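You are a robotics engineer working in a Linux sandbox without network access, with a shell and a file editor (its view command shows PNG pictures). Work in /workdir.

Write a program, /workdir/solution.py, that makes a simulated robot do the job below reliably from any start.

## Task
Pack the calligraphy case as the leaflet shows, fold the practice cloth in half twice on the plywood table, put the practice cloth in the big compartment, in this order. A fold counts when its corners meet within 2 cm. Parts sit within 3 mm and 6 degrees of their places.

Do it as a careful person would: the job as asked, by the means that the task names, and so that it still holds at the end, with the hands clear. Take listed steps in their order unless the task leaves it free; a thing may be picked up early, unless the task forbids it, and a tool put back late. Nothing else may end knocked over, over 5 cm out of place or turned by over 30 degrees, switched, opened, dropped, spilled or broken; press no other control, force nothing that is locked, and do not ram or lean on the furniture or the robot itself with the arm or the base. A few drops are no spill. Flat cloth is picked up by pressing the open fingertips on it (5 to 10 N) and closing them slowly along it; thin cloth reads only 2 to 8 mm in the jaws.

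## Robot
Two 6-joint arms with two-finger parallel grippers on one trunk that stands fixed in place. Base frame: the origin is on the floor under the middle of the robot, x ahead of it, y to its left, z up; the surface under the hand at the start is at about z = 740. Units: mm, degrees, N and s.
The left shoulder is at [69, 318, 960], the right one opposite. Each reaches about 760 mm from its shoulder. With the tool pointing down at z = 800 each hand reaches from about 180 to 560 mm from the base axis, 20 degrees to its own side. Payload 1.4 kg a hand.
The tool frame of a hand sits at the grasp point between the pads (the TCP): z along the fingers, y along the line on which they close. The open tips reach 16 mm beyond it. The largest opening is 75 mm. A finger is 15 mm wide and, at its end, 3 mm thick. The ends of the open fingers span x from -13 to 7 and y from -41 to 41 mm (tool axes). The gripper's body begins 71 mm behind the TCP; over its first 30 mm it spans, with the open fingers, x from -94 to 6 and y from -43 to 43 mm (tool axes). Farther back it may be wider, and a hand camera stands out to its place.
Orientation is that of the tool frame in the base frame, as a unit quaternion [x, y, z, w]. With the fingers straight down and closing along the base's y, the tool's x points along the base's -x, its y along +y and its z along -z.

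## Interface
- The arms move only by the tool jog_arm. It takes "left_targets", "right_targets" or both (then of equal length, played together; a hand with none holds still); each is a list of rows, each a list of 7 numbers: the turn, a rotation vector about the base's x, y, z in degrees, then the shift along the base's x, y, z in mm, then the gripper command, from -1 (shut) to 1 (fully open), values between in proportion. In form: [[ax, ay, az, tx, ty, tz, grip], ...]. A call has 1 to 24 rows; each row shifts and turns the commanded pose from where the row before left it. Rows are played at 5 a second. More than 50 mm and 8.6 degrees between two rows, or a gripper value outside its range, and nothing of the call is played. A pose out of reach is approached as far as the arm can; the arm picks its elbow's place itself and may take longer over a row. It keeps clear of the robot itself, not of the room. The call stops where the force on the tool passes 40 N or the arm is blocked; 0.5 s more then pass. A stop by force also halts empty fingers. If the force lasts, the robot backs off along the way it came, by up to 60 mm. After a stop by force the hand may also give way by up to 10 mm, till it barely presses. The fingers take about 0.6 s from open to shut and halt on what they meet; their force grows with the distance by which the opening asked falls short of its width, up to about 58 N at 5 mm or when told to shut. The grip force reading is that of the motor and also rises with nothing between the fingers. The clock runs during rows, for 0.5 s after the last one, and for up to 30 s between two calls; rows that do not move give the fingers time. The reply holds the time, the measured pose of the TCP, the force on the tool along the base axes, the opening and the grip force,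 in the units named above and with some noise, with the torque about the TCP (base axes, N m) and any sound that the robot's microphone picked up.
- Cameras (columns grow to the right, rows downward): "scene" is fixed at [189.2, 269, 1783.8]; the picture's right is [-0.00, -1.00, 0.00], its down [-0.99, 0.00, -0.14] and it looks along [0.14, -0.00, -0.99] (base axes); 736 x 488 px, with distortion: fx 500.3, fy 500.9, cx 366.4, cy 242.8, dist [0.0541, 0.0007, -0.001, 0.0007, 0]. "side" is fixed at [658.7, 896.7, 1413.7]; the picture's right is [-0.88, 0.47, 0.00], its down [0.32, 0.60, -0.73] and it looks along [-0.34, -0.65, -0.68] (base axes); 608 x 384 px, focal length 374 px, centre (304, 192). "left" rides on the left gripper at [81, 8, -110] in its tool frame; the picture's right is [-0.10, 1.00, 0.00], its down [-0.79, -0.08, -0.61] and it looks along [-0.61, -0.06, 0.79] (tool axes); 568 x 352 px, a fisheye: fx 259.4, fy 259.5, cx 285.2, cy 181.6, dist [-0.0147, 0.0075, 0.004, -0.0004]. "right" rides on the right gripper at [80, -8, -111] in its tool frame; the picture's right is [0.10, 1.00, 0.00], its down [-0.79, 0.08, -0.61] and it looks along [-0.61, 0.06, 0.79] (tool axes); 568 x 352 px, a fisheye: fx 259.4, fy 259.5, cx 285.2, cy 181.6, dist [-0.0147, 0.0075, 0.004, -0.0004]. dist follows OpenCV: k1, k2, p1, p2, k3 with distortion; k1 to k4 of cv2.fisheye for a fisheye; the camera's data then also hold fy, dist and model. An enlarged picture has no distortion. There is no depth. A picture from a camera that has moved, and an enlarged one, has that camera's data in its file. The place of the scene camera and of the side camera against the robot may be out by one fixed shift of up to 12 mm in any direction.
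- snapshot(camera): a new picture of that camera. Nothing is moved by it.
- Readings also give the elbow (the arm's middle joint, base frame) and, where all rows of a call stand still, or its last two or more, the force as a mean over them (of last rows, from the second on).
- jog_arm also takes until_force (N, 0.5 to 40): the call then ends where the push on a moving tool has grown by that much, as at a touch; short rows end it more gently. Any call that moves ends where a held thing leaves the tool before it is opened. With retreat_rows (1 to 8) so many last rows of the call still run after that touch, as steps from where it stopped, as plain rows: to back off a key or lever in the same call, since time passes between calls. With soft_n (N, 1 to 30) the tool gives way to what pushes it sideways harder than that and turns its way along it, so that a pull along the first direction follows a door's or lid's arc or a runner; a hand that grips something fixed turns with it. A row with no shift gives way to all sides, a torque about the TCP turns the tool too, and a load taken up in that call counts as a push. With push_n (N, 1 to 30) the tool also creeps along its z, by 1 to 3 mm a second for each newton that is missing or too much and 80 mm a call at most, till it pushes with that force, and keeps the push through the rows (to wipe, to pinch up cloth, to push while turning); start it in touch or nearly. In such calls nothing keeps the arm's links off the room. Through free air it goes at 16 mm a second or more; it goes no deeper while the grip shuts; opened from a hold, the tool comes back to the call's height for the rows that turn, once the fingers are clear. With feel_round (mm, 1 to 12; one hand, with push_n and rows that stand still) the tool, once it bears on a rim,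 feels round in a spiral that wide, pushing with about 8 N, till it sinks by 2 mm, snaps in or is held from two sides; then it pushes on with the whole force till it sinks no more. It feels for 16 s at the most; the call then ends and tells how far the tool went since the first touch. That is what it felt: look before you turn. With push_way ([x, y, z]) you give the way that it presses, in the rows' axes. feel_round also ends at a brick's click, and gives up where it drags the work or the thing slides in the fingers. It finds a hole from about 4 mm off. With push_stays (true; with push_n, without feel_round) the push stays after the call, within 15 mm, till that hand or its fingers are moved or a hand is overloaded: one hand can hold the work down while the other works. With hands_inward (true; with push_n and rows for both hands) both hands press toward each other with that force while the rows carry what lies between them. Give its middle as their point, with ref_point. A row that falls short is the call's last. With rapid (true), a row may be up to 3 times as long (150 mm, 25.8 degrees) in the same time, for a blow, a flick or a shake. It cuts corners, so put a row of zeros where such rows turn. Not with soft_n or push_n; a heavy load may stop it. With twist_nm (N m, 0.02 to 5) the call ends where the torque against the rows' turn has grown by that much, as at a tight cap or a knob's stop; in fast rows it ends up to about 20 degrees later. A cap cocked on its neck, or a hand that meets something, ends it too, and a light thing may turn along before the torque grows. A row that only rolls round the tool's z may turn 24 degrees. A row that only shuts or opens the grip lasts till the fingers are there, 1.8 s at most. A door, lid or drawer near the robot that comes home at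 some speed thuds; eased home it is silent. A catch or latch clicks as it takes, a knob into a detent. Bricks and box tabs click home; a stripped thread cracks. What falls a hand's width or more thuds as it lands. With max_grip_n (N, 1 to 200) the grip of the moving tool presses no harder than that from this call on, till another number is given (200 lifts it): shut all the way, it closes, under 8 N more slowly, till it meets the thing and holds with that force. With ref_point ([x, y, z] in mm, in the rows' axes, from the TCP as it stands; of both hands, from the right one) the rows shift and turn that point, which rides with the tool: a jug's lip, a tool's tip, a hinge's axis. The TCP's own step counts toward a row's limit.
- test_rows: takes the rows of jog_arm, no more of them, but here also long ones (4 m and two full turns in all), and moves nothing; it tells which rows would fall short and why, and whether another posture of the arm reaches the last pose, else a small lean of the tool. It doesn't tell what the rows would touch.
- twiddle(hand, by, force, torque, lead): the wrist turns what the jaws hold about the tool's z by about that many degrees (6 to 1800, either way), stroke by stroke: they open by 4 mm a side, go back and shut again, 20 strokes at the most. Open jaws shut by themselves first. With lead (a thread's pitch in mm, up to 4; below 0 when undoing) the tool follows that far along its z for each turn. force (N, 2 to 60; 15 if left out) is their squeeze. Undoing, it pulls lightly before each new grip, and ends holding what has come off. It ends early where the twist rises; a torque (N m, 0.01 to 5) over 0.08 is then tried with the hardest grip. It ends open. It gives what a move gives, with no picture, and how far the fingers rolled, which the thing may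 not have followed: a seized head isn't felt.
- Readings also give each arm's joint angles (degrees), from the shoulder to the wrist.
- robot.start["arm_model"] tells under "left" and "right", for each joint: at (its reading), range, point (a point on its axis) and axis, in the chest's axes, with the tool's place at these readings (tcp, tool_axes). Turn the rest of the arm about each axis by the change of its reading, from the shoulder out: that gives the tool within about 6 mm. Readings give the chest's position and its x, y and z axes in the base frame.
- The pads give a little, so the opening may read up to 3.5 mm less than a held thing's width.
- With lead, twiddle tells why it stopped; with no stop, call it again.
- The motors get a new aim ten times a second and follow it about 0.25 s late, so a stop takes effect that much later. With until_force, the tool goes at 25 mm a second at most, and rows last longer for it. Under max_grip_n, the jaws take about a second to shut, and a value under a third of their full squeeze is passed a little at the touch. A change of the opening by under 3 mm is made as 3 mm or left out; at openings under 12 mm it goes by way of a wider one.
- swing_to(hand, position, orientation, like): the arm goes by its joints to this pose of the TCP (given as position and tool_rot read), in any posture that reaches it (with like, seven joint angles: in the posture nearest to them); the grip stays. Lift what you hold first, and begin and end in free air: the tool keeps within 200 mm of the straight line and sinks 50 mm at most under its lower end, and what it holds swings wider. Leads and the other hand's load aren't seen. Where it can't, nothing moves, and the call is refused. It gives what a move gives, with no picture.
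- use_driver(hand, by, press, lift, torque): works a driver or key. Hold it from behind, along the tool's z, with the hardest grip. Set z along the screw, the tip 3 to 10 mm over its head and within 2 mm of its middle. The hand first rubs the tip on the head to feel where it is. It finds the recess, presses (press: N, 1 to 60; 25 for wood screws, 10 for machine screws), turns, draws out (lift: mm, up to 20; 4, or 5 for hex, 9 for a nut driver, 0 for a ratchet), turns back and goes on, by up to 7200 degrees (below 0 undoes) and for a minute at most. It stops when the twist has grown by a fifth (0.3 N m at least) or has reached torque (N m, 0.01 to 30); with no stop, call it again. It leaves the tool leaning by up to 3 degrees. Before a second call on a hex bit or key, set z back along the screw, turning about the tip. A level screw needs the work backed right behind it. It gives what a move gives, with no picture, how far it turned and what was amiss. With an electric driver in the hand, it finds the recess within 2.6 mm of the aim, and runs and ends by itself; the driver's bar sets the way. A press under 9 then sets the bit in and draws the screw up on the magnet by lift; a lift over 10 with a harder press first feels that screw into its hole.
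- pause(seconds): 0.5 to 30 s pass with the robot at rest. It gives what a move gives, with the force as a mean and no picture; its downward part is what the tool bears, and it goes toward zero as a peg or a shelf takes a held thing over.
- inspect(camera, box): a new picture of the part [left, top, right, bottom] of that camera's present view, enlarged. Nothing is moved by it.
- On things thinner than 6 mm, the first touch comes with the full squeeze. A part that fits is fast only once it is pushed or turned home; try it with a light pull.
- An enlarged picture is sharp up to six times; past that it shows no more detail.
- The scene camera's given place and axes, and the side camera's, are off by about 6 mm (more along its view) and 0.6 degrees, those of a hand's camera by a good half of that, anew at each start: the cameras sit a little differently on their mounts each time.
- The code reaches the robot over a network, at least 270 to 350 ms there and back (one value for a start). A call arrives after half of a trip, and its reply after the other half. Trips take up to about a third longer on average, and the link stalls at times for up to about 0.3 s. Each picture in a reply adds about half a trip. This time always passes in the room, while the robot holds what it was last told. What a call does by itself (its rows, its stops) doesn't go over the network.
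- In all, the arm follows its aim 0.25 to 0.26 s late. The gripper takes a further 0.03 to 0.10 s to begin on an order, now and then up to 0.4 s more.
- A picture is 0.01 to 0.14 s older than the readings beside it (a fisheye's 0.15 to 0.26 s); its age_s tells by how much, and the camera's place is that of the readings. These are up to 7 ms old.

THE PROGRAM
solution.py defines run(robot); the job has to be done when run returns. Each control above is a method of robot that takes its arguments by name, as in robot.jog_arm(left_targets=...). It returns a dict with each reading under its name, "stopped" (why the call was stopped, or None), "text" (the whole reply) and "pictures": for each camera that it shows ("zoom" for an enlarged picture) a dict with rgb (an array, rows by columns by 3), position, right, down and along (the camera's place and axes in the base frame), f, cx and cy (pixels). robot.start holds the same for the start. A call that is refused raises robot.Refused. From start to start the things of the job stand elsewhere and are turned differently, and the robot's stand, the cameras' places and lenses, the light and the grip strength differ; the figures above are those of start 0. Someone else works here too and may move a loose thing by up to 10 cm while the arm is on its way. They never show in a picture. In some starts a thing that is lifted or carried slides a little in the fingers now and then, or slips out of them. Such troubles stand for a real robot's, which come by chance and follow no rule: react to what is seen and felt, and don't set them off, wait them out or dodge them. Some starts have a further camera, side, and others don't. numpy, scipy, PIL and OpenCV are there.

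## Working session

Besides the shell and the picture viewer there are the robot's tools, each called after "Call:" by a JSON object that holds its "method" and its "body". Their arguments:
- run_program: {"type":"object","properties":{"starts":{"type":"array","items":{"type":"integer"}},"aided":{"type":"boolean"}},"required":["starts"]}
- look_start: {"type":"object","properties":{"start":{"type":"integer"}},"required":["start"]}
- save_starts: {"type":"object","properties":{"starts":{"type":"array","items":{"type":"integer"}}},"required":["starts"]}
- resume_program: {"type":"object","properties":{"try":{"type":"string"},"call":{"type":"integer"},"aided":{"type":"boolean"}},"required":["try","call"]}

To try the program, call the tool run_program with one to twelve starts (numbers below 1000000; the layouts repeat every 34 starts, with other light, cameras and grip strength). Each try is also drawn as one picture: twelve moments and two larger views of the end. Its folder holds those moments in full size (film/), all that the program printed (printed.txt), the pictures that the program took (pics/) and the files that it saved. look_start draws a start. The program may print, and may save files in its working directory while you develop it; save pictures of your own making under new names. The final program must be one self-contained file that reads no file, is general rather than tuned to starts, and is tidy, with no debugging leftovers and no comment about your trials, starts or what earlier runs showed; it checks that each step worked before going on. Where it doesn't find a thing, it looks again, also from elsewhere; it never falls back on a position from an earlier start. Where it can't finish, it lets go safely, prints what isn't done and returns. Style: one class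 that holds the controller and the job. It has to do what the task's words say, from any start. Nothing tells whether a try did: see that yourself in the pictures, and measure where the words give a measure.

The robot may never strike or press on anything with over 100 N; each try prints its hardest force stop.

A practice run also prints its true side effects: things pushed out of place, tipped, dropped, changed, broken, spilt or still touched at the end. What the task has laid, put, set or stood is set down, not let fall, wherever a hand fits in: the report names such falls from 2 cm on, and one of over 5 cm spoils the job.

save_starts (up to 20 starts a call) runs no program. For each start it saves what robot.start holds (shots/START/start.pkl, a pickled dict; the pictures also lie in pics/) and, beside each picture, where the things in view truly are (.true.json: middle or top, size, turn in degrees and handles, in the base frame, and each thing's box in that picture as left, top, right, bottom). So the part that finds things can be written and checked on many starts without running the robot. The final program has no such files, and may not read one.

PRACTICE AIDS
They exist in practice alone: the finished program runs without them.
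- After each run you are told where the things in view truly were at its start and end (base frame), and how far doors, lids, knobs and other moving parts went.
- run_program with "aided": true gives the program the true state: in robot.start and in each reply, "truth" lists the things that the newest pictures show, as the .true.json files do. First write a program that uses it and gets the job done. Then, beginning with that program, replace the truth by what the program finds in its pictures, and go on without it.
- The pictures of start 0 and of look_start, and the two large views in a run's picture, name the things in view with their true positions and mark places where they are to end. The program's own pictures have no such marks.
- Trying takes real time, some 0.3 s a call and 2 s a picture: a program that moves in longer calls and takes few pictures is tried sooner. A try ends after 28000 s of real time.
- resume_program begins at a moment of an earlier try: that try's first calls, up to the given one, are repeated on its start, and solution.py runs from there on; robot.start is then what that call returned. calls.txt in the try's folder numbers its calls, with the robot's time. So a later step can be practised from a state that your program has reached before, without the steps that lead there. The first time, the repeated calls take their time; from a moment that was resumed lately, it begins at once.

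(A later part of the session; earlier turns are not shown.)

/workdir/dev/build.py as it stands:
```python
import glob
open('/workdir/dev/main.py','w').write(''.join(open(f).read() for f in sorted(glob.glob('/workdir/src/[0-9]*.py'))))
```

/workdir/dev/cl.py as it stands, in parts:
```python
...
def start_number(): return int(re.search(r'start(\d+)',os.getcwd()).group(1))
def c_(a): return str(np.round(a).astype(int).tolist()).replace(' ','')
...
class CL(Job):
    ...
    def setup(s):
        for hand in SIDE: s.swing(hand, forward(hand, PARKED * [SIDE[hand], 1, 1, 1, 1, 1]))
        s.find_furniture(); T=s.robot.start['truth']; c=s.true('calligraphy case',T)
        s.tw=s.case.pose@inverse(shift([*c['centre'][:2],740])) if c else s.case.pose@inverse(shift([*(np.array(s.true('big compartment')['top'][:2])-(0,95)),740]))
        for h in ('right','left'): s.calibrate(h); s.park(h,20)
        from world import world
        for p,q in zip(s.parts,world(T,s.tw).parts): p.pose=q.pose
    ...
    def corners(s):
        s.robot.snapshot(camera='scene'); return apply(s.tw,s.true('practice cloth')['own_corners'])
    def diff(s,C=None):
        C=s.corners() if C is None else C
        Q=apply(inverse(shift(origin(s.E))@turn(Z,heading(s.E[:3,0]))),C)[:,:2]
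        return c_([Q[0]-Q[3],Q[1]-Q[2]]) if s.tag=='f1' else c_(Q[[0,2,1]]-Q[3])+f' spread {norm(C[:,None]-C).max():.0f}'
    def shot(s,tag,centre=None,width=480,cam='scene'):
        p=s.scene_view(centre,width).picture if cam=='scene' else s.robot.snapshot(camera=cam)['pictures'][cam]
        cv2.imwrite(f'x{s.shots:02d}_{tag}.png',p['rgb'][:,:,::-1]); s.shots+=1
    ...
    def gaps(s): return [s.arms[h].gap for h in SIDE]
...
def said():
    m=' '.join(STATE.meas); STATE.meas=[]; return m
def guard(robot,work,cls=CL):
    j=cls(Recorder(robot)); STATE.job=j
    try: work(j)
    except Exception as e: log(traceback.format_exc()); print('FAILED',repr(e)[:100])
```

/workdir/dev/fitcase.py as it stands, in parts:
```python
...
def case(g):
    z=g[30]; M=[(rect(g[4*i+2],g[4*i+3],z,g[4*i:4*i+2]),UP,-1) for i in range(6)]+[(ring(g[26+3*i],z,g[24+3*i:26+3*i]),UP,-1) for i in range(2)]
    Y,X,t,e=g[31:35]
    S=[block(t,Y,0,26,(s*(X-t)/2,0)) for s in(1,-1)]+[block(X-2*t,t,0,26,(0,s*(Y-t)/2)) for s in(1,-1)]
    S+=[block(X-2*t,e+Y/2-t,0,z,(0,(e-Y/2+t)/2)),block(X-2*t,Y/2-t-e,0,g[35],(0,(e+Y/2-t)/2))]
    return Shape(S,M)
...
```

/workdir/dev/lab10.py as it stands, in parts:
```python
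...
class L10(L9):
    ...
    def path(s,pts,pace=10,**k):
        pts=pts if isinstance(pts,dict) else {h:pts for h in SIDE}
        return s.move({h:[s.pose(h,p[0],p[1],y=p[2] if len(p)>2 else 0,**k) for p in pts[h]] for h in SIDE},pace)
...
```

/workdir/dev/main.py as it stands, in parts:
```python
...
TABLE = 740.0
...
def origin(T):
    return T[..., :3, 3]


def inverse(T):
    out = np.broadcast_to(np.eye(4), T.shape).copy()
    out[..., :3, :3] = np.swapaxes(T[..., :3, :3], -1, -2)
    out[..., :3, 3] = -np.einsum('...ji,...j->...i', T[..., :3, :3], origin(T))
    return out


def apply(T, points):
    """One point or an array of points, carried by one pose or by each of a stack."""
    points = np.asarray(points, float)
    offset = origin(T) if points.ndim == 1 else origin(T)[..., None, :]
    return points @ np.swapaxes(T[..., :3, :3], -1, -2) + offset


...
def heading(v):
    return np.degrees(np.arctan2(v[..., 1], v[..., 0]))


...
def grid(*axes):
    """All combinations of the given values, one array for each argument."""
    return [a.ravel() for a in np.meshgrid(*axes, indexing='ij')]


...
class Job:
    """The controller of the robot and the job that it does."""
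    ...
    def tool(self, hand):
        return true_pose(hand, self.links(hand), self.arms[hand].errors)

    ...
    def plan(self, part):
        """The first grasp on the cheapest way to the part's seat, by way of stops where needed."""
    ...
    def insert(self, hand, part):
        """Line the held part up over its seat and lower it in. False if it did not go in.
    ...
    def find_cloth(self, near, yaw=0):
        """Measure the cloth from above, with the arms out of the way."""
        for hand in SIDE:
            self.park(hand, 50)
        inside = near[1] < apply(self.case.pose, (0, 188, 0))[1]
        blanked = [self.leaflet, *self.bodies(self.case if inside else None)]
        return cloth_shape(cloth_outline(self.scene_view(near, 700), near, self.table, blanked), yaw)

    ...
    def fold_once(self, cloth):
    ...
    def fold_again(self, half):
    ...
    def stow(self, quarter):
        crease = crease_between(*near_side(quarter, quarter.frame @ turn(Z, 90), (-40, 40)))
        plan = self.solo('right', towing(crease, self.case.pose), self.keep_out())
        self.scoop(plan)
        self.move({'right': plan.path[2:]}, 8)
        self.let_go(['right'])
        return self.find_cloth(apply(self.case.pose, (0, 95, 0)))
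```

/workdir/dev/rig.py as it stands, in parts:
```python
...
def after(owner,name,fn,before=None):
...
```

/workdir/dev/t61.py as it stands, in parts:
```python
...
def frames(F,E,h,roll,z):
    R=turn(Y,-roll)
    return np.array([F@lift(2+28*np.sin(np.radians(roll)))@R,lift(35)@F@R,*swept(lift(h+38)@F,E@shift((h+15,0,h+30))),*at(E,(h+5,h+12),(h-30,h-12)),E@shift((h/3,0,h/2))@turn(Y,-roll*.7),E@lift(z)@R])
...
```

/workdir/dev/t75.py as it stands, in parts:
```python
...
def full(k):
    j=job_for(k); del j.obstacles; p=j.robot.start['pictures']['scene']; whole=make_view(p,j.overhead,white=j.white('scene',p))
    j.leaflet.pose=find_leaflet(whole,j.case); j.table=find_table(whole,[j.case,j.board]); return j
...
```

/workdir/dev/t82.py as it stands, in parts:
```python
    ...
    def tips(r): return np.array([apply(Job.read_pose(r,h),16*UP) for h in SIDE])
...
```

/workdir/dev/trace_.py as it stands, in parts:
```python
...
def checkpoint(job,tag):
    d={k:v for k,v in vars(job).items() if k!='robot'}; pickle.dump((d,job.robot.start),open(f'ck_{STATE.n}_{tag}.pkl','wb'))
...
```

```bash
cd /workdir && cat dev/rig.py && cat src/30_things.py src/35_ground.py
```

```text
"""dev only: recording proxy, replay, tracing, drawing"""
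import os
os.environ['OMP_NUM_THREADS']=os.environ['OPENBLAS_NUM_THREADS']='1'
import sys,pickle,time,copy,functools,traceback,numpy as np,cv2
sys.path.insert(0,'/workdir/dev')
import main as M
from main import *
np.set_printoptions(precision=2,suppress=True,linewidth=220)
def pack(r):
    r=dict(r); r['pictures']={k:{**p,'rgb':cv2.imencode('.png',p['rgb'],[cv2.IMWRITE_PNG_COMPRESSION,1])[1]} for k,p in (r.get('pictures') or {}).items()}; return r
def unpack(r):
    r=dict(r); r['pictures']={k:{**p,'rgb':cv2.imdecode(p['rgb'],1)} for k,p in (r.get('pictures') or {}).items()}; return r
STATE=Record(f=None,n=0,t=0,truth={},depth=0,job=None)
def log(*a):
    print(f'[{STATE.n:3d} {STATE.t:5.0f}]'+' '*STATE.depth,*a,file=STATE.f or sys.stdout,flush=True)
def seen(r):
    STATE.t=r.get('time_s',STATE.t)
    if r.get('truth'): STATE.truth=r['truth']
class Recorder:
    def __init__(s,robot):
        s.robot=robot; s.start=robot.start; s.Refused=robot.Refused; s.f=open('calls.pkl','wb'); pickle.dump(('start',{},pack(s.start)),s.f); STATE.f=open('log.txt','w'); seen(s.start)
    def __getattr__(s,name):
        def call(**kw):
            try: r=getattr(s.robot,name)(**kw)
            except s.Refused as e:
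                log('REFUSED',name,e); pickle.dump((name,kw,str(e)),s.f); s.f.flush(); raise
            STATE.n+=1; seen(r); pickle.dump((name,kw,pack(r)),s.f); s.f.flush()
            if r.get('stopped') or 'out of reach' in r.get('text',''): log('STOP',name,r['text'][:300].replace('\n',' | '))
            return r
        return call
def calls(d):
    f=open(d+'/calls.pkl','rb'); out=[]
    while True:
        try: out.append(pickle.load(f))
        except (EOFError,pickle.UnpicklingError): return out
class Done(BaseException): pass
class Replay:
    class Refused(Exception): pass
    def __init__(s,d,until=None): s.c=calls(d); s.start=unpack(s.c[0][2]); s.k=0; s.until=until; STATE.n=0; seen(s.start)
    def __getattr__(s,name):
        def call(**kw):
            s.k+=1
            if s.k>=len(s.c) or s.c[s.k][0]!=name or (s.until and STATE.n>=s.until): raise Done(s.k,name)
            r=s.c[s.k][2]
            if isinstance(r,str): raise s.Refused(r)
            STATE.n+=1; seen(r); return unpack(r)
        return call
def after(owner,name,fn,before=None):
    old=getattr(owner,name); static=isinstance(getattr(owner,'__dict__',{}).get(name),staticmethod)
    @functools.wraps(old)
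    def new(*a,**k):
        pre=before(*a,**k) if before else None
        r=old(*a,**k)
        try: fn(r,*a,**k) if not before else fn(r,pre,*a,**k)
        except Exception: log('trace error',traceback.format_exc())
        return r
    setattr(owner,name,staticmethod(new) if static else new)
def draw(view,bodies,scale=1,others=(),colour=(0,255,0)):
    im=cv2.resize(view.picture['rgb'][:,:,::-1],None,fx=scale,fy=scale,interpolation=cv2.INTER_CUBIC)
    for b in bodies:
        for u in outline(view,b,3/scale,[*bodies,*others]).uv: cv2.circle(im,tuple(int(round(x*16)) for x in (u+.5)*scale-.5),8,colour,-1,cv2.LINE_AA,4)
    return im
LAST=Record(fit=None,n=0)
def keep(r,*a,**k): LAST.fit=r; LAST.n+=1
after(M,'align',keep)
def pre(s,hand,view,*a,**k): LAST.n=0; return view.carrier.pose,time.process_time(),np.sqrt(np.diag(s.tool_doubt(hand)[1]))
after(Job,'localise',lambda r,p,s,hand,view,*a,**k:log('localise',hand,r,'tries',LAST.n,LAST.fit.count,LAST.fit.share,'corr',untwist(inverse(p[0])@view.carrier.pose),'sd',p[2],'cpu',round(time.process_time()-p[1],2)),pre)
after(Job,'find_mount',lambda r,s,hand,*a:log('mount',hand,r,origin(s.arms[hand].mount),untwist(inverse(s.arms[hand].given_mount)@s.arms[hand].mount)))
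after(Job,'find_furniture',lambda r,s:log('case',untwist(s.case.pose),'board',untwist(s.board.pose),LAST.fit.share,'cam',untwist(inverse(camera_pose(s.robot.start['pictures']['scene']))@s.overhead.pose)))
def moved(r,s,paths,*a,**k):
    for h,p in paths.items():
        T=np.reshape(p,(-1,4,4))[-1]; N=s.tool(h); arm=s.arms[h]
        log('move',h,'' if r else 'STOPPED','to',origin(T).round(1),'err',(origin(N)-origin(T)).round(1),untwist(N@inverse(T))[:3].round(1),'lead',(backward(h,arm.command)-arm.q).round(1),'gap',arm.gap)
after(Job,'move',moved)
# ------------------------------------------------------------------------------------------ things

INSERT = 22.0
FLOOR = 4.0
BOARD_TOP = 9.0
COMPARTMENT = np.array([0.0, 95.0, FLOOR])
HOVER = 35.0
FINGER = ((16, -5.9, 5.3, 0, 3), (-9.3, -26.8, 6.3, 0.34, 6.4), (-45.5, -56.8, 6.3, 2.5, 21.3),
          (-71, -94, 6.3, 3.5, 22))
POCKETS = [(rectangle(213.3, 14, INSERT, (0, y)), 5) for y in (-9, -39)]
POCKETS += [(rectangle(92, 18, INSERT, (x, -73)), 6.5) for x in (56, -56)]
POCKETS += [(rectangle(87, 54, INSERT, (-64, -136)), 10), (rectangle(22, 22, INSERT, (24, -164)), 10),
            (circle(24, INSERT, (86, -138)), 10), (circle(17, INSERT, (24, -117)), 10)]


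def case_shape():
    """The case, from the middle of its underside, with the big compartment toward +y."""
    walls = [block(4.5, 375, 0, 26, (s * 122.4, 0)) for s in (1, -1)]
    walls += [block(240.3, 4.5, 0, 26, (0, s * 185.25)) for s in (1, -1)]
    inside = [block(240.3, 190, 0, INSERT, (0, -88)), block(240.3, 176, 0, FLOOR, (0, 95))]
    return make_shape(walls + inside, [(rim, UP, 1) for rim, _ in POCKETS])


def finger_solids(gap, grown=0.0):
    """The two fingers in tool axes, from their cross sections: z, x from, x to, y from, y to."""
    return [np.array([[x, side * (gap / 2 + y), z + grown]
                      for z, x0, x1, y0, y1 in pair
                      for x in (x0 - grown, x1 + grown) for y in (y0 - grown, y1 + grown)])
            for pair in zip(FINGER, FINGER[1:]) for side in (1, -1)]


def finger_outline(gap):
    """The fingers' ends as dark silhouettes, without the seams between their sections."""
    shape = make_shape(finger_solids(gap))
    low, high = np.sort([shape.a[:, 2], shape.b[:, 2]], 0)
    kept = (low > -50) & ((high > low) | (low > 0))
    for key in ('a', 'b', 'n1', 'n2'):
        setattr(shape, key, getattr(shape, key)[kept])
    shape.sharp, shape.polarity = np.zeros(kept.sum(), bool), np.ones(kept.sum())
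    return shape


def gripper_blocker(gap):
    return make_shape(finger_solids(gap, 1.5) + [block(120, 130, -120, -60, (-44, 0))])


def hand_points(gap, opening=0.0):
    """Points on the hand in tool axes, as it opens from a gap, and how far each stays off things."""
    points = []
    for z in (16, 10, 2, -9, -21, -33, -45, -58):
        x0, x1, y0, y1 = (np.interp(-z, -np.array(FINGER)[:, 0], c) for c in np.array(FINGER).T[1:])
        points += [(x, side * (gap / 2 + y), z) for side in (1, -1)
                   for y in np.linspace(y0 + 1, y1 + opening / 2, 2 + (opening > 14))
                   for x in np.linspace(x0, x1, 2 + int((x1 - x0) / 16))]
    for axes in ((np.linspace(-94, 10, 5), np.linspace(-62, 62, 6), (-64, -120)),
                 ((69, 93), (-20, 0, 20), (-96, -122)), ((-80, -10), (-40, 40), (-190,))):
        points += list(zip(*grid(*axes)))
    points = np.array(points, float)
    return points, np.interp(-points[:, 2], (-16, 60), (0.3, 7))


def grasps(tips, width, spins=(0, 180), angles=np.arange(-30, 53, 7.5), frame=np.eye(4), cost=0.0):
    """Tool poses in a part's axes that close on it with the fingertips at one of the given points.

    The tool is spun about the frame's z from closing along its y, then tilted about the line on
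    which it closes. From above, the tips' lower corner is at the point. With a wider range of
    angles the tips go a little beyond it.
    """
    tip, spin, angle = grid(np.arange(len(tips)), spins, angles)
    T = frame @ hand_pose(np.zeros(3), spin, angle)
    if np.ptp(angles) < 90:
        T = lift(5.6 * np.abs(T[:, 2, 0])) @ T @ lift(-16)
    else:
        T = T @ lift(-12)
    return [Record(pose=shift(tips[k]) @ pose, width=width, span=width, cost=cost + 2 * k)
            for k, pose in zip(tip, T)]


def askew(part, grasp):
    """Tool poses turned, rolled or drawn back from a grasp on a resting part, and what each costs.

    The part turns into the square grasp as the fingers close.
    """
    T = part.pose @ grasp.pose
    pivot = shift(apply(T, 16 * UP)) @ turn(Z, heading(T[:3, Y]))
    yaw, roll, back = grid(np.arange(-30, 31, 10), np.arange(-24, 25, 8), (0, 4, 8))
    change = turn(Z, yaw) @ turn(Y, roll)
    tips = apply(inverse(pivot) @ T, [(0, side * (grasp.width / 2 + 7), 16) for side in (1, -1)])
    rise = tips[:, 2].min() - apply(change, tips)[..., 2].min(1)
    poses = lift(rise + 0.4 * back) @ pivot @ change @ inverse(pivot) @ T @ lift(-0.6 * back)
    return poses, 4 + (yaw / 7) ** 2 + (roll / 5) ** 2 + back


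def straddled(part, grasp, T):
    """The grasp made from a tool pose askew of it; None if the fingers would miss the part."""
    x, y, z = apply(inverse(T) @ part.pose, part.skin).T
    edge = np.interp(-z, -np.array(FINGER)[:, 0], np.array(FINGER)[:, 1])
    across = apply(inverse(grasp.pose), part.skin)[:, 1]
    gripped = (z < 12) & (x > edge + 1) & (x < 5)
    if not all((gripped & (side * across > grasp.width / 2 - 1)).any() for side in (1, -1)):
        return None
    passed = y[(z < 18) & (x > edge - 3) & (x < 9)]
    pose = inverse(part.pose) @ T @ shift((0, (passed.min() + passed.max()) / 2, 0))
    return Record(pose=pose, width=grasp.width, span=np.ptp(passed), cost=grasp.cost)


def make_part(name, solids, marks, colours, seats, holds, stances, symmetry, mass, base=None, drop=0):
    """A part, described from the middle of its underside and used from its centre.

    It belongs at one of the seats, on its base part or else in the case. The stances are the ways
    in which it can rest, upright first. It repeats so many times in a turn about its z (0: round).
    It is let go drop above its seat.
    """
    height = np.vstack(solids)[:, 2].max()
    down = lift(-height / 2)
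    shape = make_shape([apply(down, s) for s in solids], [(apply(down, p), n, n is UP) for p, n in marks])
    for hold in holds:
        hold.pose = down @ hold.pose
    return Record(name=name, shape=shape, skin=skin(shape, 3), radius=norm(shape.points).max(),
                  height=height, colours=colours, grasps=holds, stances=stances, symmetry=symmetry,
                  mass=mass, base=base, drop=drop, depth=(11 if base else INSERT) - seats[0][2],
                  seats=[shift(seat) @ lift(height / 2) for seat in seats],
                  pose=None, packed=False, missed=[])


def make_parts():
    """The parts in the order of the leaflet."""
    upright, on_side, on_end = np.eye(4), turn(X, 90), turn(Y, 90)
    around, all_round = np.arange(0, 360, 30), np.arange(-180, 180, 7.5)

    def at(*heights):
        return [(0, 0, z) for z in heights]

    def bands(radius, *heights):
        return [(circle(radius, z), None) for z in heights]

    def brush(name, colours, y):
        along = lift(6) @ turn(Y, 90)
        solid = apply(along, lathe((6, -105), (6, 77), (4.2, 92), (0.6, 105), count=16))
        ferrule = [(apply(along, circle(6, x, count=16)), None) for x in (57, 67.5)]
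        holds = grasps([(x, 0, 1.5) for x in (-8, -28, 12)], 12)
        return make_part(name, [solid], ferrule, colours, [(0.5, y, INSERT - 5)], holds, [upright],
                         1, 0.02, drop=4.5)

    def weight():
        holds = grasps([(0, 0, 3.5), (0, 0, 9), (-12, 0, 9), (12, 0, 9)], 16)
        ends = [(x, 0, 9) for x in (26, -26)]
        holds += grasps(ends, 16, angles=all_round, cost=12)
        holds += grasps(ends, 18, angles=all_round, frame=on_side, cost=12)
        part = make_part('paperweight', [block(90, 16, 0, 18)], [], ['brass'],
                         [(x, -73, INSERT - 6.5) for x in (56, -56)], holds, [upright, on_end], 2, 0.2)
        part.shape.polished = True
        return part

    pot = make_part('paste pot', [lathe((23, 0), (23, 22))],
                    [(circle(18.9, 22), UP), *bands(23, 4.7, 8.75)], ['paste', 'white'],
                    [(86, -138, INSERT - 10)], grasps(at(6, 12.5), 46, around), [upright], 0, 0.05)
    stone = make_part('ink stone', [block(85, 52, 0, 22)], [(rectangle(73.5, 40.5, 22), UP)],
                      ['slate'], [(-64, -136, INSERT - 10)],
                      grasps([(0, 0, 6), (0, 0, 12.5), (-12, 0, 8), (12, 0, 8)], 52), [upright], 2, 0.2)
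    pot_cover = make_part('pot cover', [lathe((17, 0), (17, 6.7)),
                                        lathe((23, 6.7), (23, 10.7), (6, 15.9)),
                                        lathe((6, 15.9), (7.25, 25.5), (5, 29))], [], ['blue'],
                          [(0, 0, 11 - 6.7)], grasps(at(17.5), 14.5, around), [upright], 0, 0.03, pot)
    stone_cover = make_part('stone cover', [block(85, 52, 8.5, 17), block(71, 38, 0, 8.5)], [],
                            ['rosewood'], [(0, 0, 11 - 8.5)],
                            grasps([(0, 0, 5), (0, 0, 9.5), (-12, 0, 6), (12, 0, 6)], 52),
                            [upright], 2, 0.05, stone)
    seal = make_part('seal', [block(20, 20, 0, 56)], [], ['jade'],
                     [(24, -164, INSERT - 10)],
                     grasps(at(34, 41), 20, (0, 90, 180, 270))
                     + grasps(at(40, 28, 16), 20, (0, 90, 180, 270), all_round, cost=10),
                     [upright, on_end], 4, 0.06)
    bottle = make_part('ink bottle', [lathe((16, 0), (16, 45.7), (9, 52.8)), lathe((9.4, 52.8), (9.4, 66))],
                       bands(16, 13.9, 23.4, 29.2, 39), ['black', 'cream'], [(24, -117, INSERT - 10)],
                       grasps(at(30), 32, around) + grasps(at(54), 18.8, around, cost=4)
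                       + grasps(at(36), 32, around[::3], all_round, cost=10),
                       [upright, on_end], 0, 0.06)
    return [brush('beige brush', ['bamboo', 'white'], -9),
            brush('brown brush', ['ebony', 'tuft'], -39),
            weight(), weight(), pot, stone, pot_cover, stone_cover, seal, bottle]


CASE = case_shape()
BOARD = make_shape([block(330, 240, 0, BOARD_TOP)])
RAILS = make_shape([block(10, length, BOARD_TOP, top, (x, y)) for x in (-70, 30)
                    for length, y, top in ((78, 33, 18), (12, 0, 21), (26, 33, 21), (12, 66, 21))])
LEAFLET = make_shape([np.array([(x, y, z) for x, z in ((-5, 0), (195, 0), (185, 265))
                                for y in (-216, 216)], float)])
TRUNK = make_shape([block(246, 846, 0, 860, (40, 0)), block(130, 740, 0, 1000, (50, 0))])


# -------------------------------------------------------------------------------- the height field

CELL = 2.0
CORNER = np.array([0.0, -760.0])
CELLS = (460, 880)


def cover(image, points, value):
    """Paint the convex hull of points that are given as rows and columns."""
    hull = cv2.convexHull(np.round(points[:, ::-1] * 16).astype(np.int32))
    return cv2.fillConvexPoly(image, hull, value, cv2.LINE_8, 4)


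def height_field(bodies):
    """The height of the table and of the bodies on it, rows along x and columns along y."""
    field = np.full(CELLS, TABLE, np.float32)
    for body in bodies:
        for solid in body.shape.solids:
            points = apply(body.pose, solid)
            planes = ConvexHull(points).equations
            low, high = (np.clip((p[:2] - CORNER) // CELL + 1, 0, CELLS).astype(int)
                         for p in (points.min(0), points.max(0)))
            i, j = grid(np.arange(low[0], high[0]), np.arange(low[1], high[1]))
            upward = planes[:, 2] > -1e-6
            level = -((np.c_[i, j] * CELL + CORNER) @ planes[:, :2].T + planes[:, 3])
            level /= np.where(upward, np.maximum(planes[:, 2], 1e-6), planes[:, 2])
            top, bottom = level[:, upward].min(1), level[:, ~upward].max(1)
            field[i, j] = np.where(top > bottom, np.maximum(field[i, j], top), field[i, j])
        for rim, depth in POCKETS if body.shape is CASE else ():
            rim = apply(body.pose, rim + np.sign(rim - rim.mean(0)) * [1, 1, 0])
            cover(field, (rim[:, :2] - CORNER) / CELL, TABLE + INSERT - depth)
    return field


def widened(field, by):
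    size = 2 * round(by / CELL) + 1
    return cv2.dilate(field, cv2.getStructuringElement(cv2.MORPH_ELLIPSE, (size, size)))


def headroom(field, points):
    """How far the points are above the field."""
    cell = np.clip((points[..., :2] - CORNER) / CELL + 0.5, 0, np.subtract(CELLS, 1)).astype(int)
    return points[..., 2] - field[cell[..., 0], cell[..., 1]]


def settled(part, pose, field):
    """The pose in which a part rests on the field, leaning from the given one where it must."""
    points = part.skin @ pose[:3, :3].T
    depth = -points[:, 2].min()
    points, lean = points[points[:, 2] < min(11 - depth, -1)], np.zeros(2)
    level = np.ptp(headroom(field, points * [1.1, 1.1, 0] + origin(pose))) < 0.5
    for step, count in ((1, 0),) if level else ((5, 6), (1, 4)):
        a, b = grid(*(middle + step * np.arange(-count, count + 1) for middle in lean))
        leans = turn(X, a) @ turn(Y, b)
        rise = -headroom(field, apply(leans, points) + origin(pose)).min(1)
        k = (rise + depth * (1 - leans[:, 2, 2]) + 0.02 * np.hypot(a, b)).argmin()
        lean = np.array([a[k], b[k]])
    return lift(rise[k]) @ shift(origin(pose)) @ leans[k] @ shift(-origin(pose)) @ pose
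```

```bash
cd /workdir && cat > dev/lab22.py <<'EOF'
from cl import *
def sc(r,s,plan):
    T=s.tool(plan.hand); log('##','scoop',plan.hand,f'c{plan.cost:.0f} gap',r)
after(Job,'scoop',sc)
def pin(r,s,plan): s.E=plan.frames[-1]; log('##','f1 pinch',r,said(),s.gaps())
after(Job,'pinch',pin)
class L22(CL):
    def set_gap(s,hand,gap,rows=1,**k):
        if gap==0:
            T=s.tool(hand); tips=apply(T,np.c_[(*grid((-5.9,5.3),(-19,19)),np.full(4,16.0))])
            log('##','  tip z %.1f'%(tips[:,2].min()-TABLE)); s.shot(s.tag+'in',cam=hand)
        r=Job.set_gap(s,hand,gap,rows,**k)
        if gap==0: s.shot(s.tag+'shut',cam=hand)
        return r
    def state(s,c,tag):
        log('##',tag,s.diff(),'size',c_(c.size),'at',c_(origin(c.frame)[:2]),'%.0f'%heading(c.frame[:3,0])); s.shot(tag,origin(c.frame),420)
def whole(j):
    j.setup()
    cloth=j.find_cloth(origin(j.case.pose)+(16,359,0)); half=j.fold_once(cloth); j.state(half,'f1'); j.tag='f2'
    checkpoint(j,'half')
    q=j.fold_again(half); j.state(q,'f2'); j.tag='in'; checkpoint(j,'quarter')
    e=j.stow(q); j.state(e,'in'); log('## in case',c_(apply(inverse(j.case.pose),j.corners())-(0,95,0)))
EOF
cat > solution.py <<'EOF'
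import sys; sys.path.insert(0,'/workdir/dev')
from lab22 import *
def work(j):
    j.skim=(0.3,1.2)[start_number()//34%2]; whole(j)
def run(robot): guard(robot,work,L22)
EOF
python dev/build.py && python -c "import solution" && cat src/20_vision.py
```

```text
# ------------------------------------------------------------------------------------------ shapes

def rectangle(length, width, z, at=(0, 0)):
    corners = ((1, 1), (-1, 1), (-1, -1), (1, -1))
    return np.array([[at[0] + a * length / 2, at[1] + b * width / 2, z] for a, b in corners], float)


def block(length, width, bottom, top, at=(0, 0)):
    return np.vstack([rectangle(length, width, z, at) for z in (bottom, top)])


def circle(radius, z, at=(0, 0), count=32):
    a = np.arange(count) * 2 * np.pi / count
    return np.c_[at[0] + radius * np.cos(a), at[1] + radius * np.sin(a), np.full(count, float(z))]


def lathe(*profile, count=32):
    return np.vstack([circle(radius, z, count=count) for radius, z in profile])


def make_shape(solids, marks=()):
    """A union of convex solids (point sets), with the edges that can show in a picture.

    A mark is a closed line on the surface: its points, the normal of its face (None for a band
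    round the shape) and its polarity (1 if it is darker inside, else 0).
    """
    planes, edges = [], []
    for points in solids:
        hull = ConvexHull(points)
        planes.append(np.unique(hull.equations.round(5), axis=0))
        for i, (corners, neighbours) in enumerate(zip(hull.simplices, hull.neighbors)):
            for k, j in enumerate(neighbours):
                n1, n2 = hull.equations[i, :3], hull.equations[j, :3]
                if j > i and n1 @ n2 < 0.9999:
                    a, b = points[np.delete(corners, k)]
                    if np.cross(n1, n2) @ (b - a) < 0:
                        a, b = b, a
                    edges.append([*a, *b, *n1, *n2, n1 @ n2 < 0.8, 0])
    for points, normal, polarity in marks:
        for a, b in zip(points, np.roll(points, -1, 0)):
            n = unit((a + b) / 2 - points.mean(0)) if normal is None else normal
            edges.append([*a, *b, *n, *n, 1, polarity])
    e = np.array(edges, float)
    return Record(solids=list(solids), points=np.vstack(solids), planes=planes, a=e[:, :3],
                  b=e[:, 3:6], n1=e[:, 6:9], n2=e[:, 9:12], sharp=e[:, 12] > 0, polarity=e[:, 13],
                  polished=False)


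def skin(shape, spacing):
    """Points spread over the surfaces of a shape's solids, in no order."""
    points = [shape.points]
    for solid in shape.solids:
        for a, b, c in solid[ConvexHull(solid).simplices]:
            steps = np.linspace(0, 1, 2 + int(norm(np.array([b - a, c - a, c - b])).max() / spacing))
            u, v = grid(steps, steps)
            points.append((a + np.outer(u, b - a) + np.outer(v, c - a))[u + v < 1.001])
    points = np.vstack(points)
    kept = np.unique(np.round(points / spacing), axis=0, return_index=True)[1]
    return points[np.random.default_rng(0).permutation(kept)]


def ray_depth(shape, eye, rays):
    """How far each unit ray from the eye goes before it enters the shape; infinite if it misses."""
    depth = np.full(len(rays), np.inf)
    for planes in shape.planes:
        slope = rays @ planes[:, :3].T
        slope[np.abs(slope) < 1e-9] = 1e-9
        t = -(planes[:, :3] @ eye + planes[:, 3] + 0.05) / slope
        enter, leave = np.where(slope < 0, t, -np.inf).max(1), np.where(slope > 0, t, np.inf).min(1)
        depth = np.where((enter < leave) & (leave > 0), np.minimum(depth, enter), depth)
    return depth


def hidden(body, eye, points):
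    """Which of the points the body hides from the eye."""
    back = inverse(body.pose)
    eye = apply(back, eye)
    sight = apply(back, points) - eye
    rays, out = unit(sight), np.zeros(len(points), bool)
    centre = body.shape.points.mean(0)
    near = norm(np.cross(centre - eye, rays)) < norm(body.shape.points - centre).max()
    if near.any():
        out[near] = ray_depth(body.shape, eye, rays[near]) < norm(sight[near]) - 0.4
    return out


# ---------------------------------------------------------------------------------------- pictures

def camera_pose(picture):
    T = shift(picture['position'])
    axes = np.array([picture[k] for k in ('right', 'down', 'along')], float).T
    T[:3, :3] = Rotation.from_matrix(axes).as_matrix()
    return T


def make_view(picture, carrier, mount=np.eye(4), white=None, blockers=()):
    """A picture from a camera that sits at mount on a carrier (anything with a pose).

    The blockers are shapes that ride on the carrier and hide part of the picture.
    """
    smooth = cv2.GaussianBlur((picture['rgb'].astype(np.float32) / 255) ** 0.75, (0, 0), 0.7)
    return Record(picture=picture, image=smooth, carrier=carrier, mount=mount, white=white,
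                  blockers=blockers)


def riders(view):
    return [Record(shape=shape, pose=view.carrier.pose) for shape in view.blockers]


def eye_pose(view):
    return view.carrier.pose @ view.mount


def pixels(lens, points):
    """The pixel indices of points given in the camera's axes."""
    x, y, z = np.moveaxis(points, -1, 0)
    k = lens.get('dist')
    if lens.get('model') == 'fisheye':
        r = np.hypot(x, y) + 1e-12
        t = np.arctan2(r, z)
        scale = t * np.polyval([*k[3::-1], 1], t * t) / r
        u, v = x * scale, y * scale
    else:
        u, v = x / np.maximum(z, 1), y / np.maximum(z, 1)
        if lens.get('model') == 'radial':
            r2 = u * u + v * v
            scale = np.polyval([k[4], k[1], k[0], 1], r2)
            u, v = (u * scale + 2 * k[2] * u * v + k[3] * (r2 + 2 * u * u),
                    v * scale + 2 * k[3] * u * v + k[2] * (r2 + 2 * v * v))
    f = lens['f']
    return np.stack([f * u + lens['cx'], lens.get('fy', f) * v + lens['cy']], -1) - 0.5


def project(view, points):
    return pixels(view.picture, apply(inverse(eye_pose(view)), points))


def in_picture(view, uv, margin=3):
    lens = view.picture
    size = np.array(lens['rgb'].shape[1::-1])
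    inside = ((uv > margin) & (uv < size - 1 - margin)).all(-1)
    if lens.get('model') == 'fisheye':
        inside &= norm(uv - (lens['cx'], lens['cy'])) < 1.08 * lens['f'] - margin
    return inside


def sample(image, uv):
    """The image at a two-dimensional array of pixel positions."""
    uv = uv.astype(np.float32)
    return cv2.remap(image, uv[..., 0], uv[..., 1], cv2.INTER_LINEAR,
                     borderMode=cv2.BORDER_REPLICATE)


def outline(view, body, spacing, others=()):
    """Points along the body's visible edges, spacing pixels apart, and their outward normals.

    The sides of a polished body mirror the ground, so only the edges of its top count.
    """
    shape, to_camera = body.shape, inverse(eye_pose(view)) @ body.pose
    eye = origin(inverse(to_camera))
    sight = unit(eye - shape.a)
    f1, f2 = (sight * shape.n1).sum(1), (sight * shape.n2).sum(1)
    rim = (f1 > 0) != (f2 > 0)
    shown = rim | (shape.sharp & (f1 > 0.05) & (f2 > 0.05))
    if shape.polished:
        shown &= np.maximum(shape.n1 @ body.pose[2, :3], shape.n2 @ body.pose[2, :3]) > 0.5
    shown = np.flatnonzero(shown)
    along = shape.b - shape.a
    lengths = norm(along[shown]) * view.picture['f'] / norm(eye - (shape.a + along / 2)[shown])
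    ends = np.cumsum(lengths)
    stations = np.arange(spacing / 2, lengths.sum(), spacing)
    k = np.searchsorted(ends, stations)
    edge = shown[k]
    points = shape.b[edge] - along[edge] * ((ends[k] - stations) / lengths[k])[:, None]
    seen = apply(to_camera, points)
    uv = pixels(view.picture, seen)
    keep = np.flatnonzero((seen[:, 2] > 20) & in_picture(view, uv))
    for other in [body, *riders(view), *(b for b in others if b is not body)]:
        keep = keep[~hidden(other, origin(eye_pose(view)), apply(body.pose, points[keep]))]
    edge = edge[keep]
    way = unit(along[edge]) * np.where(f1[edge] > 0, 0.1, -0.1)[:, None]
    ahead = pixels(view.picture, seen[keep] + way @ to_camera[:3, :3].T)
    return Record(points=points[keep], uv=uv[keep], rim=rim[edge], polarity=shape.polarity[edge],
                  normal=unit(ahead - uv[keep])[:, ::-1] * [-1, 1])


def seek_edges(view, line, reach):
    """For each outline point: how far along its normal the likeliest edge lies, and its weight."""
    steps = np.arange(-reach - 1, reach + 1.01, 0.5)
    across = line.uv[:, None] + steps[:, None] * line.normal[:, None]
    tangent = line.normal[:, None, ::-1] * [1, -1]
    profile = sum(sample(view.image, across + k * tangent) for k in (-1.2, 0, 1.2)) / 3
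    change = profile[:, 2:] - profile[:, :-2]
    slope = np.where(line.polarity[:, None] * change.sum(2) < 0, 0, norm(change))
    middle, steps = slope[:, 1:-1], steps[2:-2]
    peaks = (middle >= slope[:, :-2]) & (middle > slope[:, 2:]) & (middle > 0.006)
    merit = peaks * np.sqrt(middle) * np.exp(-(steps / reach) ** 2)
    row, k = np.arange(len(merit)), merit.argmax(1)
    before, peak, after = slope[row, k], slope[row, k + 1], slope[row, k + 2]
    offset = steps[k] + 0.25 * (before - after) / np.minimum(before - 2 * peak + after, -1e-9)
    weight = np.where(merit[row, k] > 0, np.minimum(1, peak / 0.03), 0)
    return np.where(weight > 0, offset, 0), weight


def doubt_about(pose, frame, spreads):
    """The covariance, in a pose's own axes, of turns about and shifts along the axes of a frame."""
    T = inverse(pose) @ frame
    carry = np.kron(np.eye(2), T[:3, :3])
    carry[3:, :3] = np.radians(np.cross(origin(T), T[:3, :3].T).T)
    return carry @ np.diag(np.square(spreads)) @ carry.T


def unknown(thing, spread, prior=None):
    """A pose to be fitted, with its prior: six spreads, or a covariance, in its own axes."""
    spread = np.asarray(spread, float)
    covariance = np.diag(spread ** 2) if spread.ndim == 1 else spread
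    return Record(thing=thing, prior=thing.pose if prior is None else prior,
                  weight=np.linalg.inv(covariance))


def align(views, bodies, unknowns, reaches, others=(), spacing=5):
    """Move the unknown poses (of bodies or camera carriers) till the bodies' edges meet the views'.

    Edges are sought within each of the reaches (pixels) in turn. Returns, for each body, how many
    outline points were in view and what share of them found its edge, and the information that
    the edges hold on the unknowns.
    """
    slots = {id(u.thing): slice(6 * k, 6 * k + 6) for k, u in enumerate(unknowns)}
    size = 6 * len(unknowns)
    information = np.zeros((size, size))
    for reach in reaches:
        rows, offsets, weights, owners = [], [], [], []
        for view in views:
            for number, body in enumerate(bodies):
                line = outline(view, body, spacing, [*bodies, *others])
                if not len(line.uv):
                    continue
                offset, weight = seek_edges(view, line, reach)
                world = apply(body.pose, line.points)
                slope = np.stack([((project(view, world + 0.05 * d) - line.uv) * line.normal).sum(1)
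                                  for d in np.eye(3)], 1) / 0.05
                row = np.zeros((len(world), size))
                for thing, sign in ((body, 1), (view.carrier, -1)):
                    if id(thing) in slots:
                        own, lever = sign * slope @ thing.pose[:3, :3], apply(inverse(thing.pose), world)
                        row[:, slots[id(thing)]] = np.c_[np.radians(np.cross(lever, own)), own]
                rows.append(row)
                offsets.append(offset)
                weights.append(weight)
                owners.append(np.full(len(world), number))
        if not rows:
            return Record(count=np.zeros(len(bodies)), share=np.zeros(len(bodies)),
                          information=information)
        J, offset, weight, owner = map(np.concatenate, (rows, offsets, weights, owners))
        prior, pull, step = np.zeros((size, size)), np.zeros(size), np.zeros(size)
        for u in unknowns:
            k = slots[id(u.thing)]
            prior[k, k], pull[k] = u.weight, u.weight @ untwist(inverse(u.thing.pose) @ u.prior)
        for narrowing in (2, 3, 4, 5):
            scale = max(0.7, reach / narrowing)
            trust = weight / (1 + ((offset - J @ step) / scale) ** 2) ** 2 * 0.3 / scale
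            information = (J.T * trust) @ J
            step = np.linalg.solve(information + prior, (J.T * trust) @ offset + pull)
        for u in unknowns:
            u.thing.pose = u.thing.pose @ twist(step[slots[id(u.thing)]])
    leeway = np.array([2 if body.shape.polished else 1 for body in bodies])
    met = np.minimum(1, 2 * weight) * (np.abs(offset - J @ step) < leeway[owner])
    count = np.bincount(owner, minlength=len(bodies))
    return Record(count=count, share=np.bincount(owner, met, len(bodies)) / np.maximum(count, 1),
                  information=information)


def best_slide(view, bodies, span, others=(), spacing=9):
    """The shift of the bodies' outlines in the picture, within span pixels, that meets most edges."""
    lines = [outline(view, body, spacing, [*bodies, *others]) for body in bodies]
    uv, normal, polarity = (np.concatenate([getattr(line, key) for line in lines])
                            for key in ('uv', 'normal', 'polarity'))
    if not len(uv):
        return np.zeros(2)
    steps = np.linspace(-span, span, 2 * int(span / 1.5) + 1)
    slides = np.stack(grid(steps, steps), 1)
    moved = uv + slides[:, None]
    change = sample(view.image, moved + 1.2 * normal) - sample(view.image, moved - 1.2 * normal)
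    slope = np.where(polarity * change.sum(2) < 0, 0, norm(change))
    return slides[np.tanh(slope / 0.06).mean(1).argmax()]


def plan_view(view, low, high, z, cell):
    """The colours on the plane at height z, rows along x and columns along y; NaN where unseen."""
    xs, ys = np.arange(low[0], high[0], cell), np.arange(low[1], high[1], cell)
    points = np.stack(np.broadcast_arrays(xs[:, None], ys, z), -1)
    uv = project(view, points)
    colour = sample(view.picture['rgb'], uv).astype(np.float32) + 1
    return np.where(in_picture(view, uv, 0)[..., None], colour, np.nan)
```

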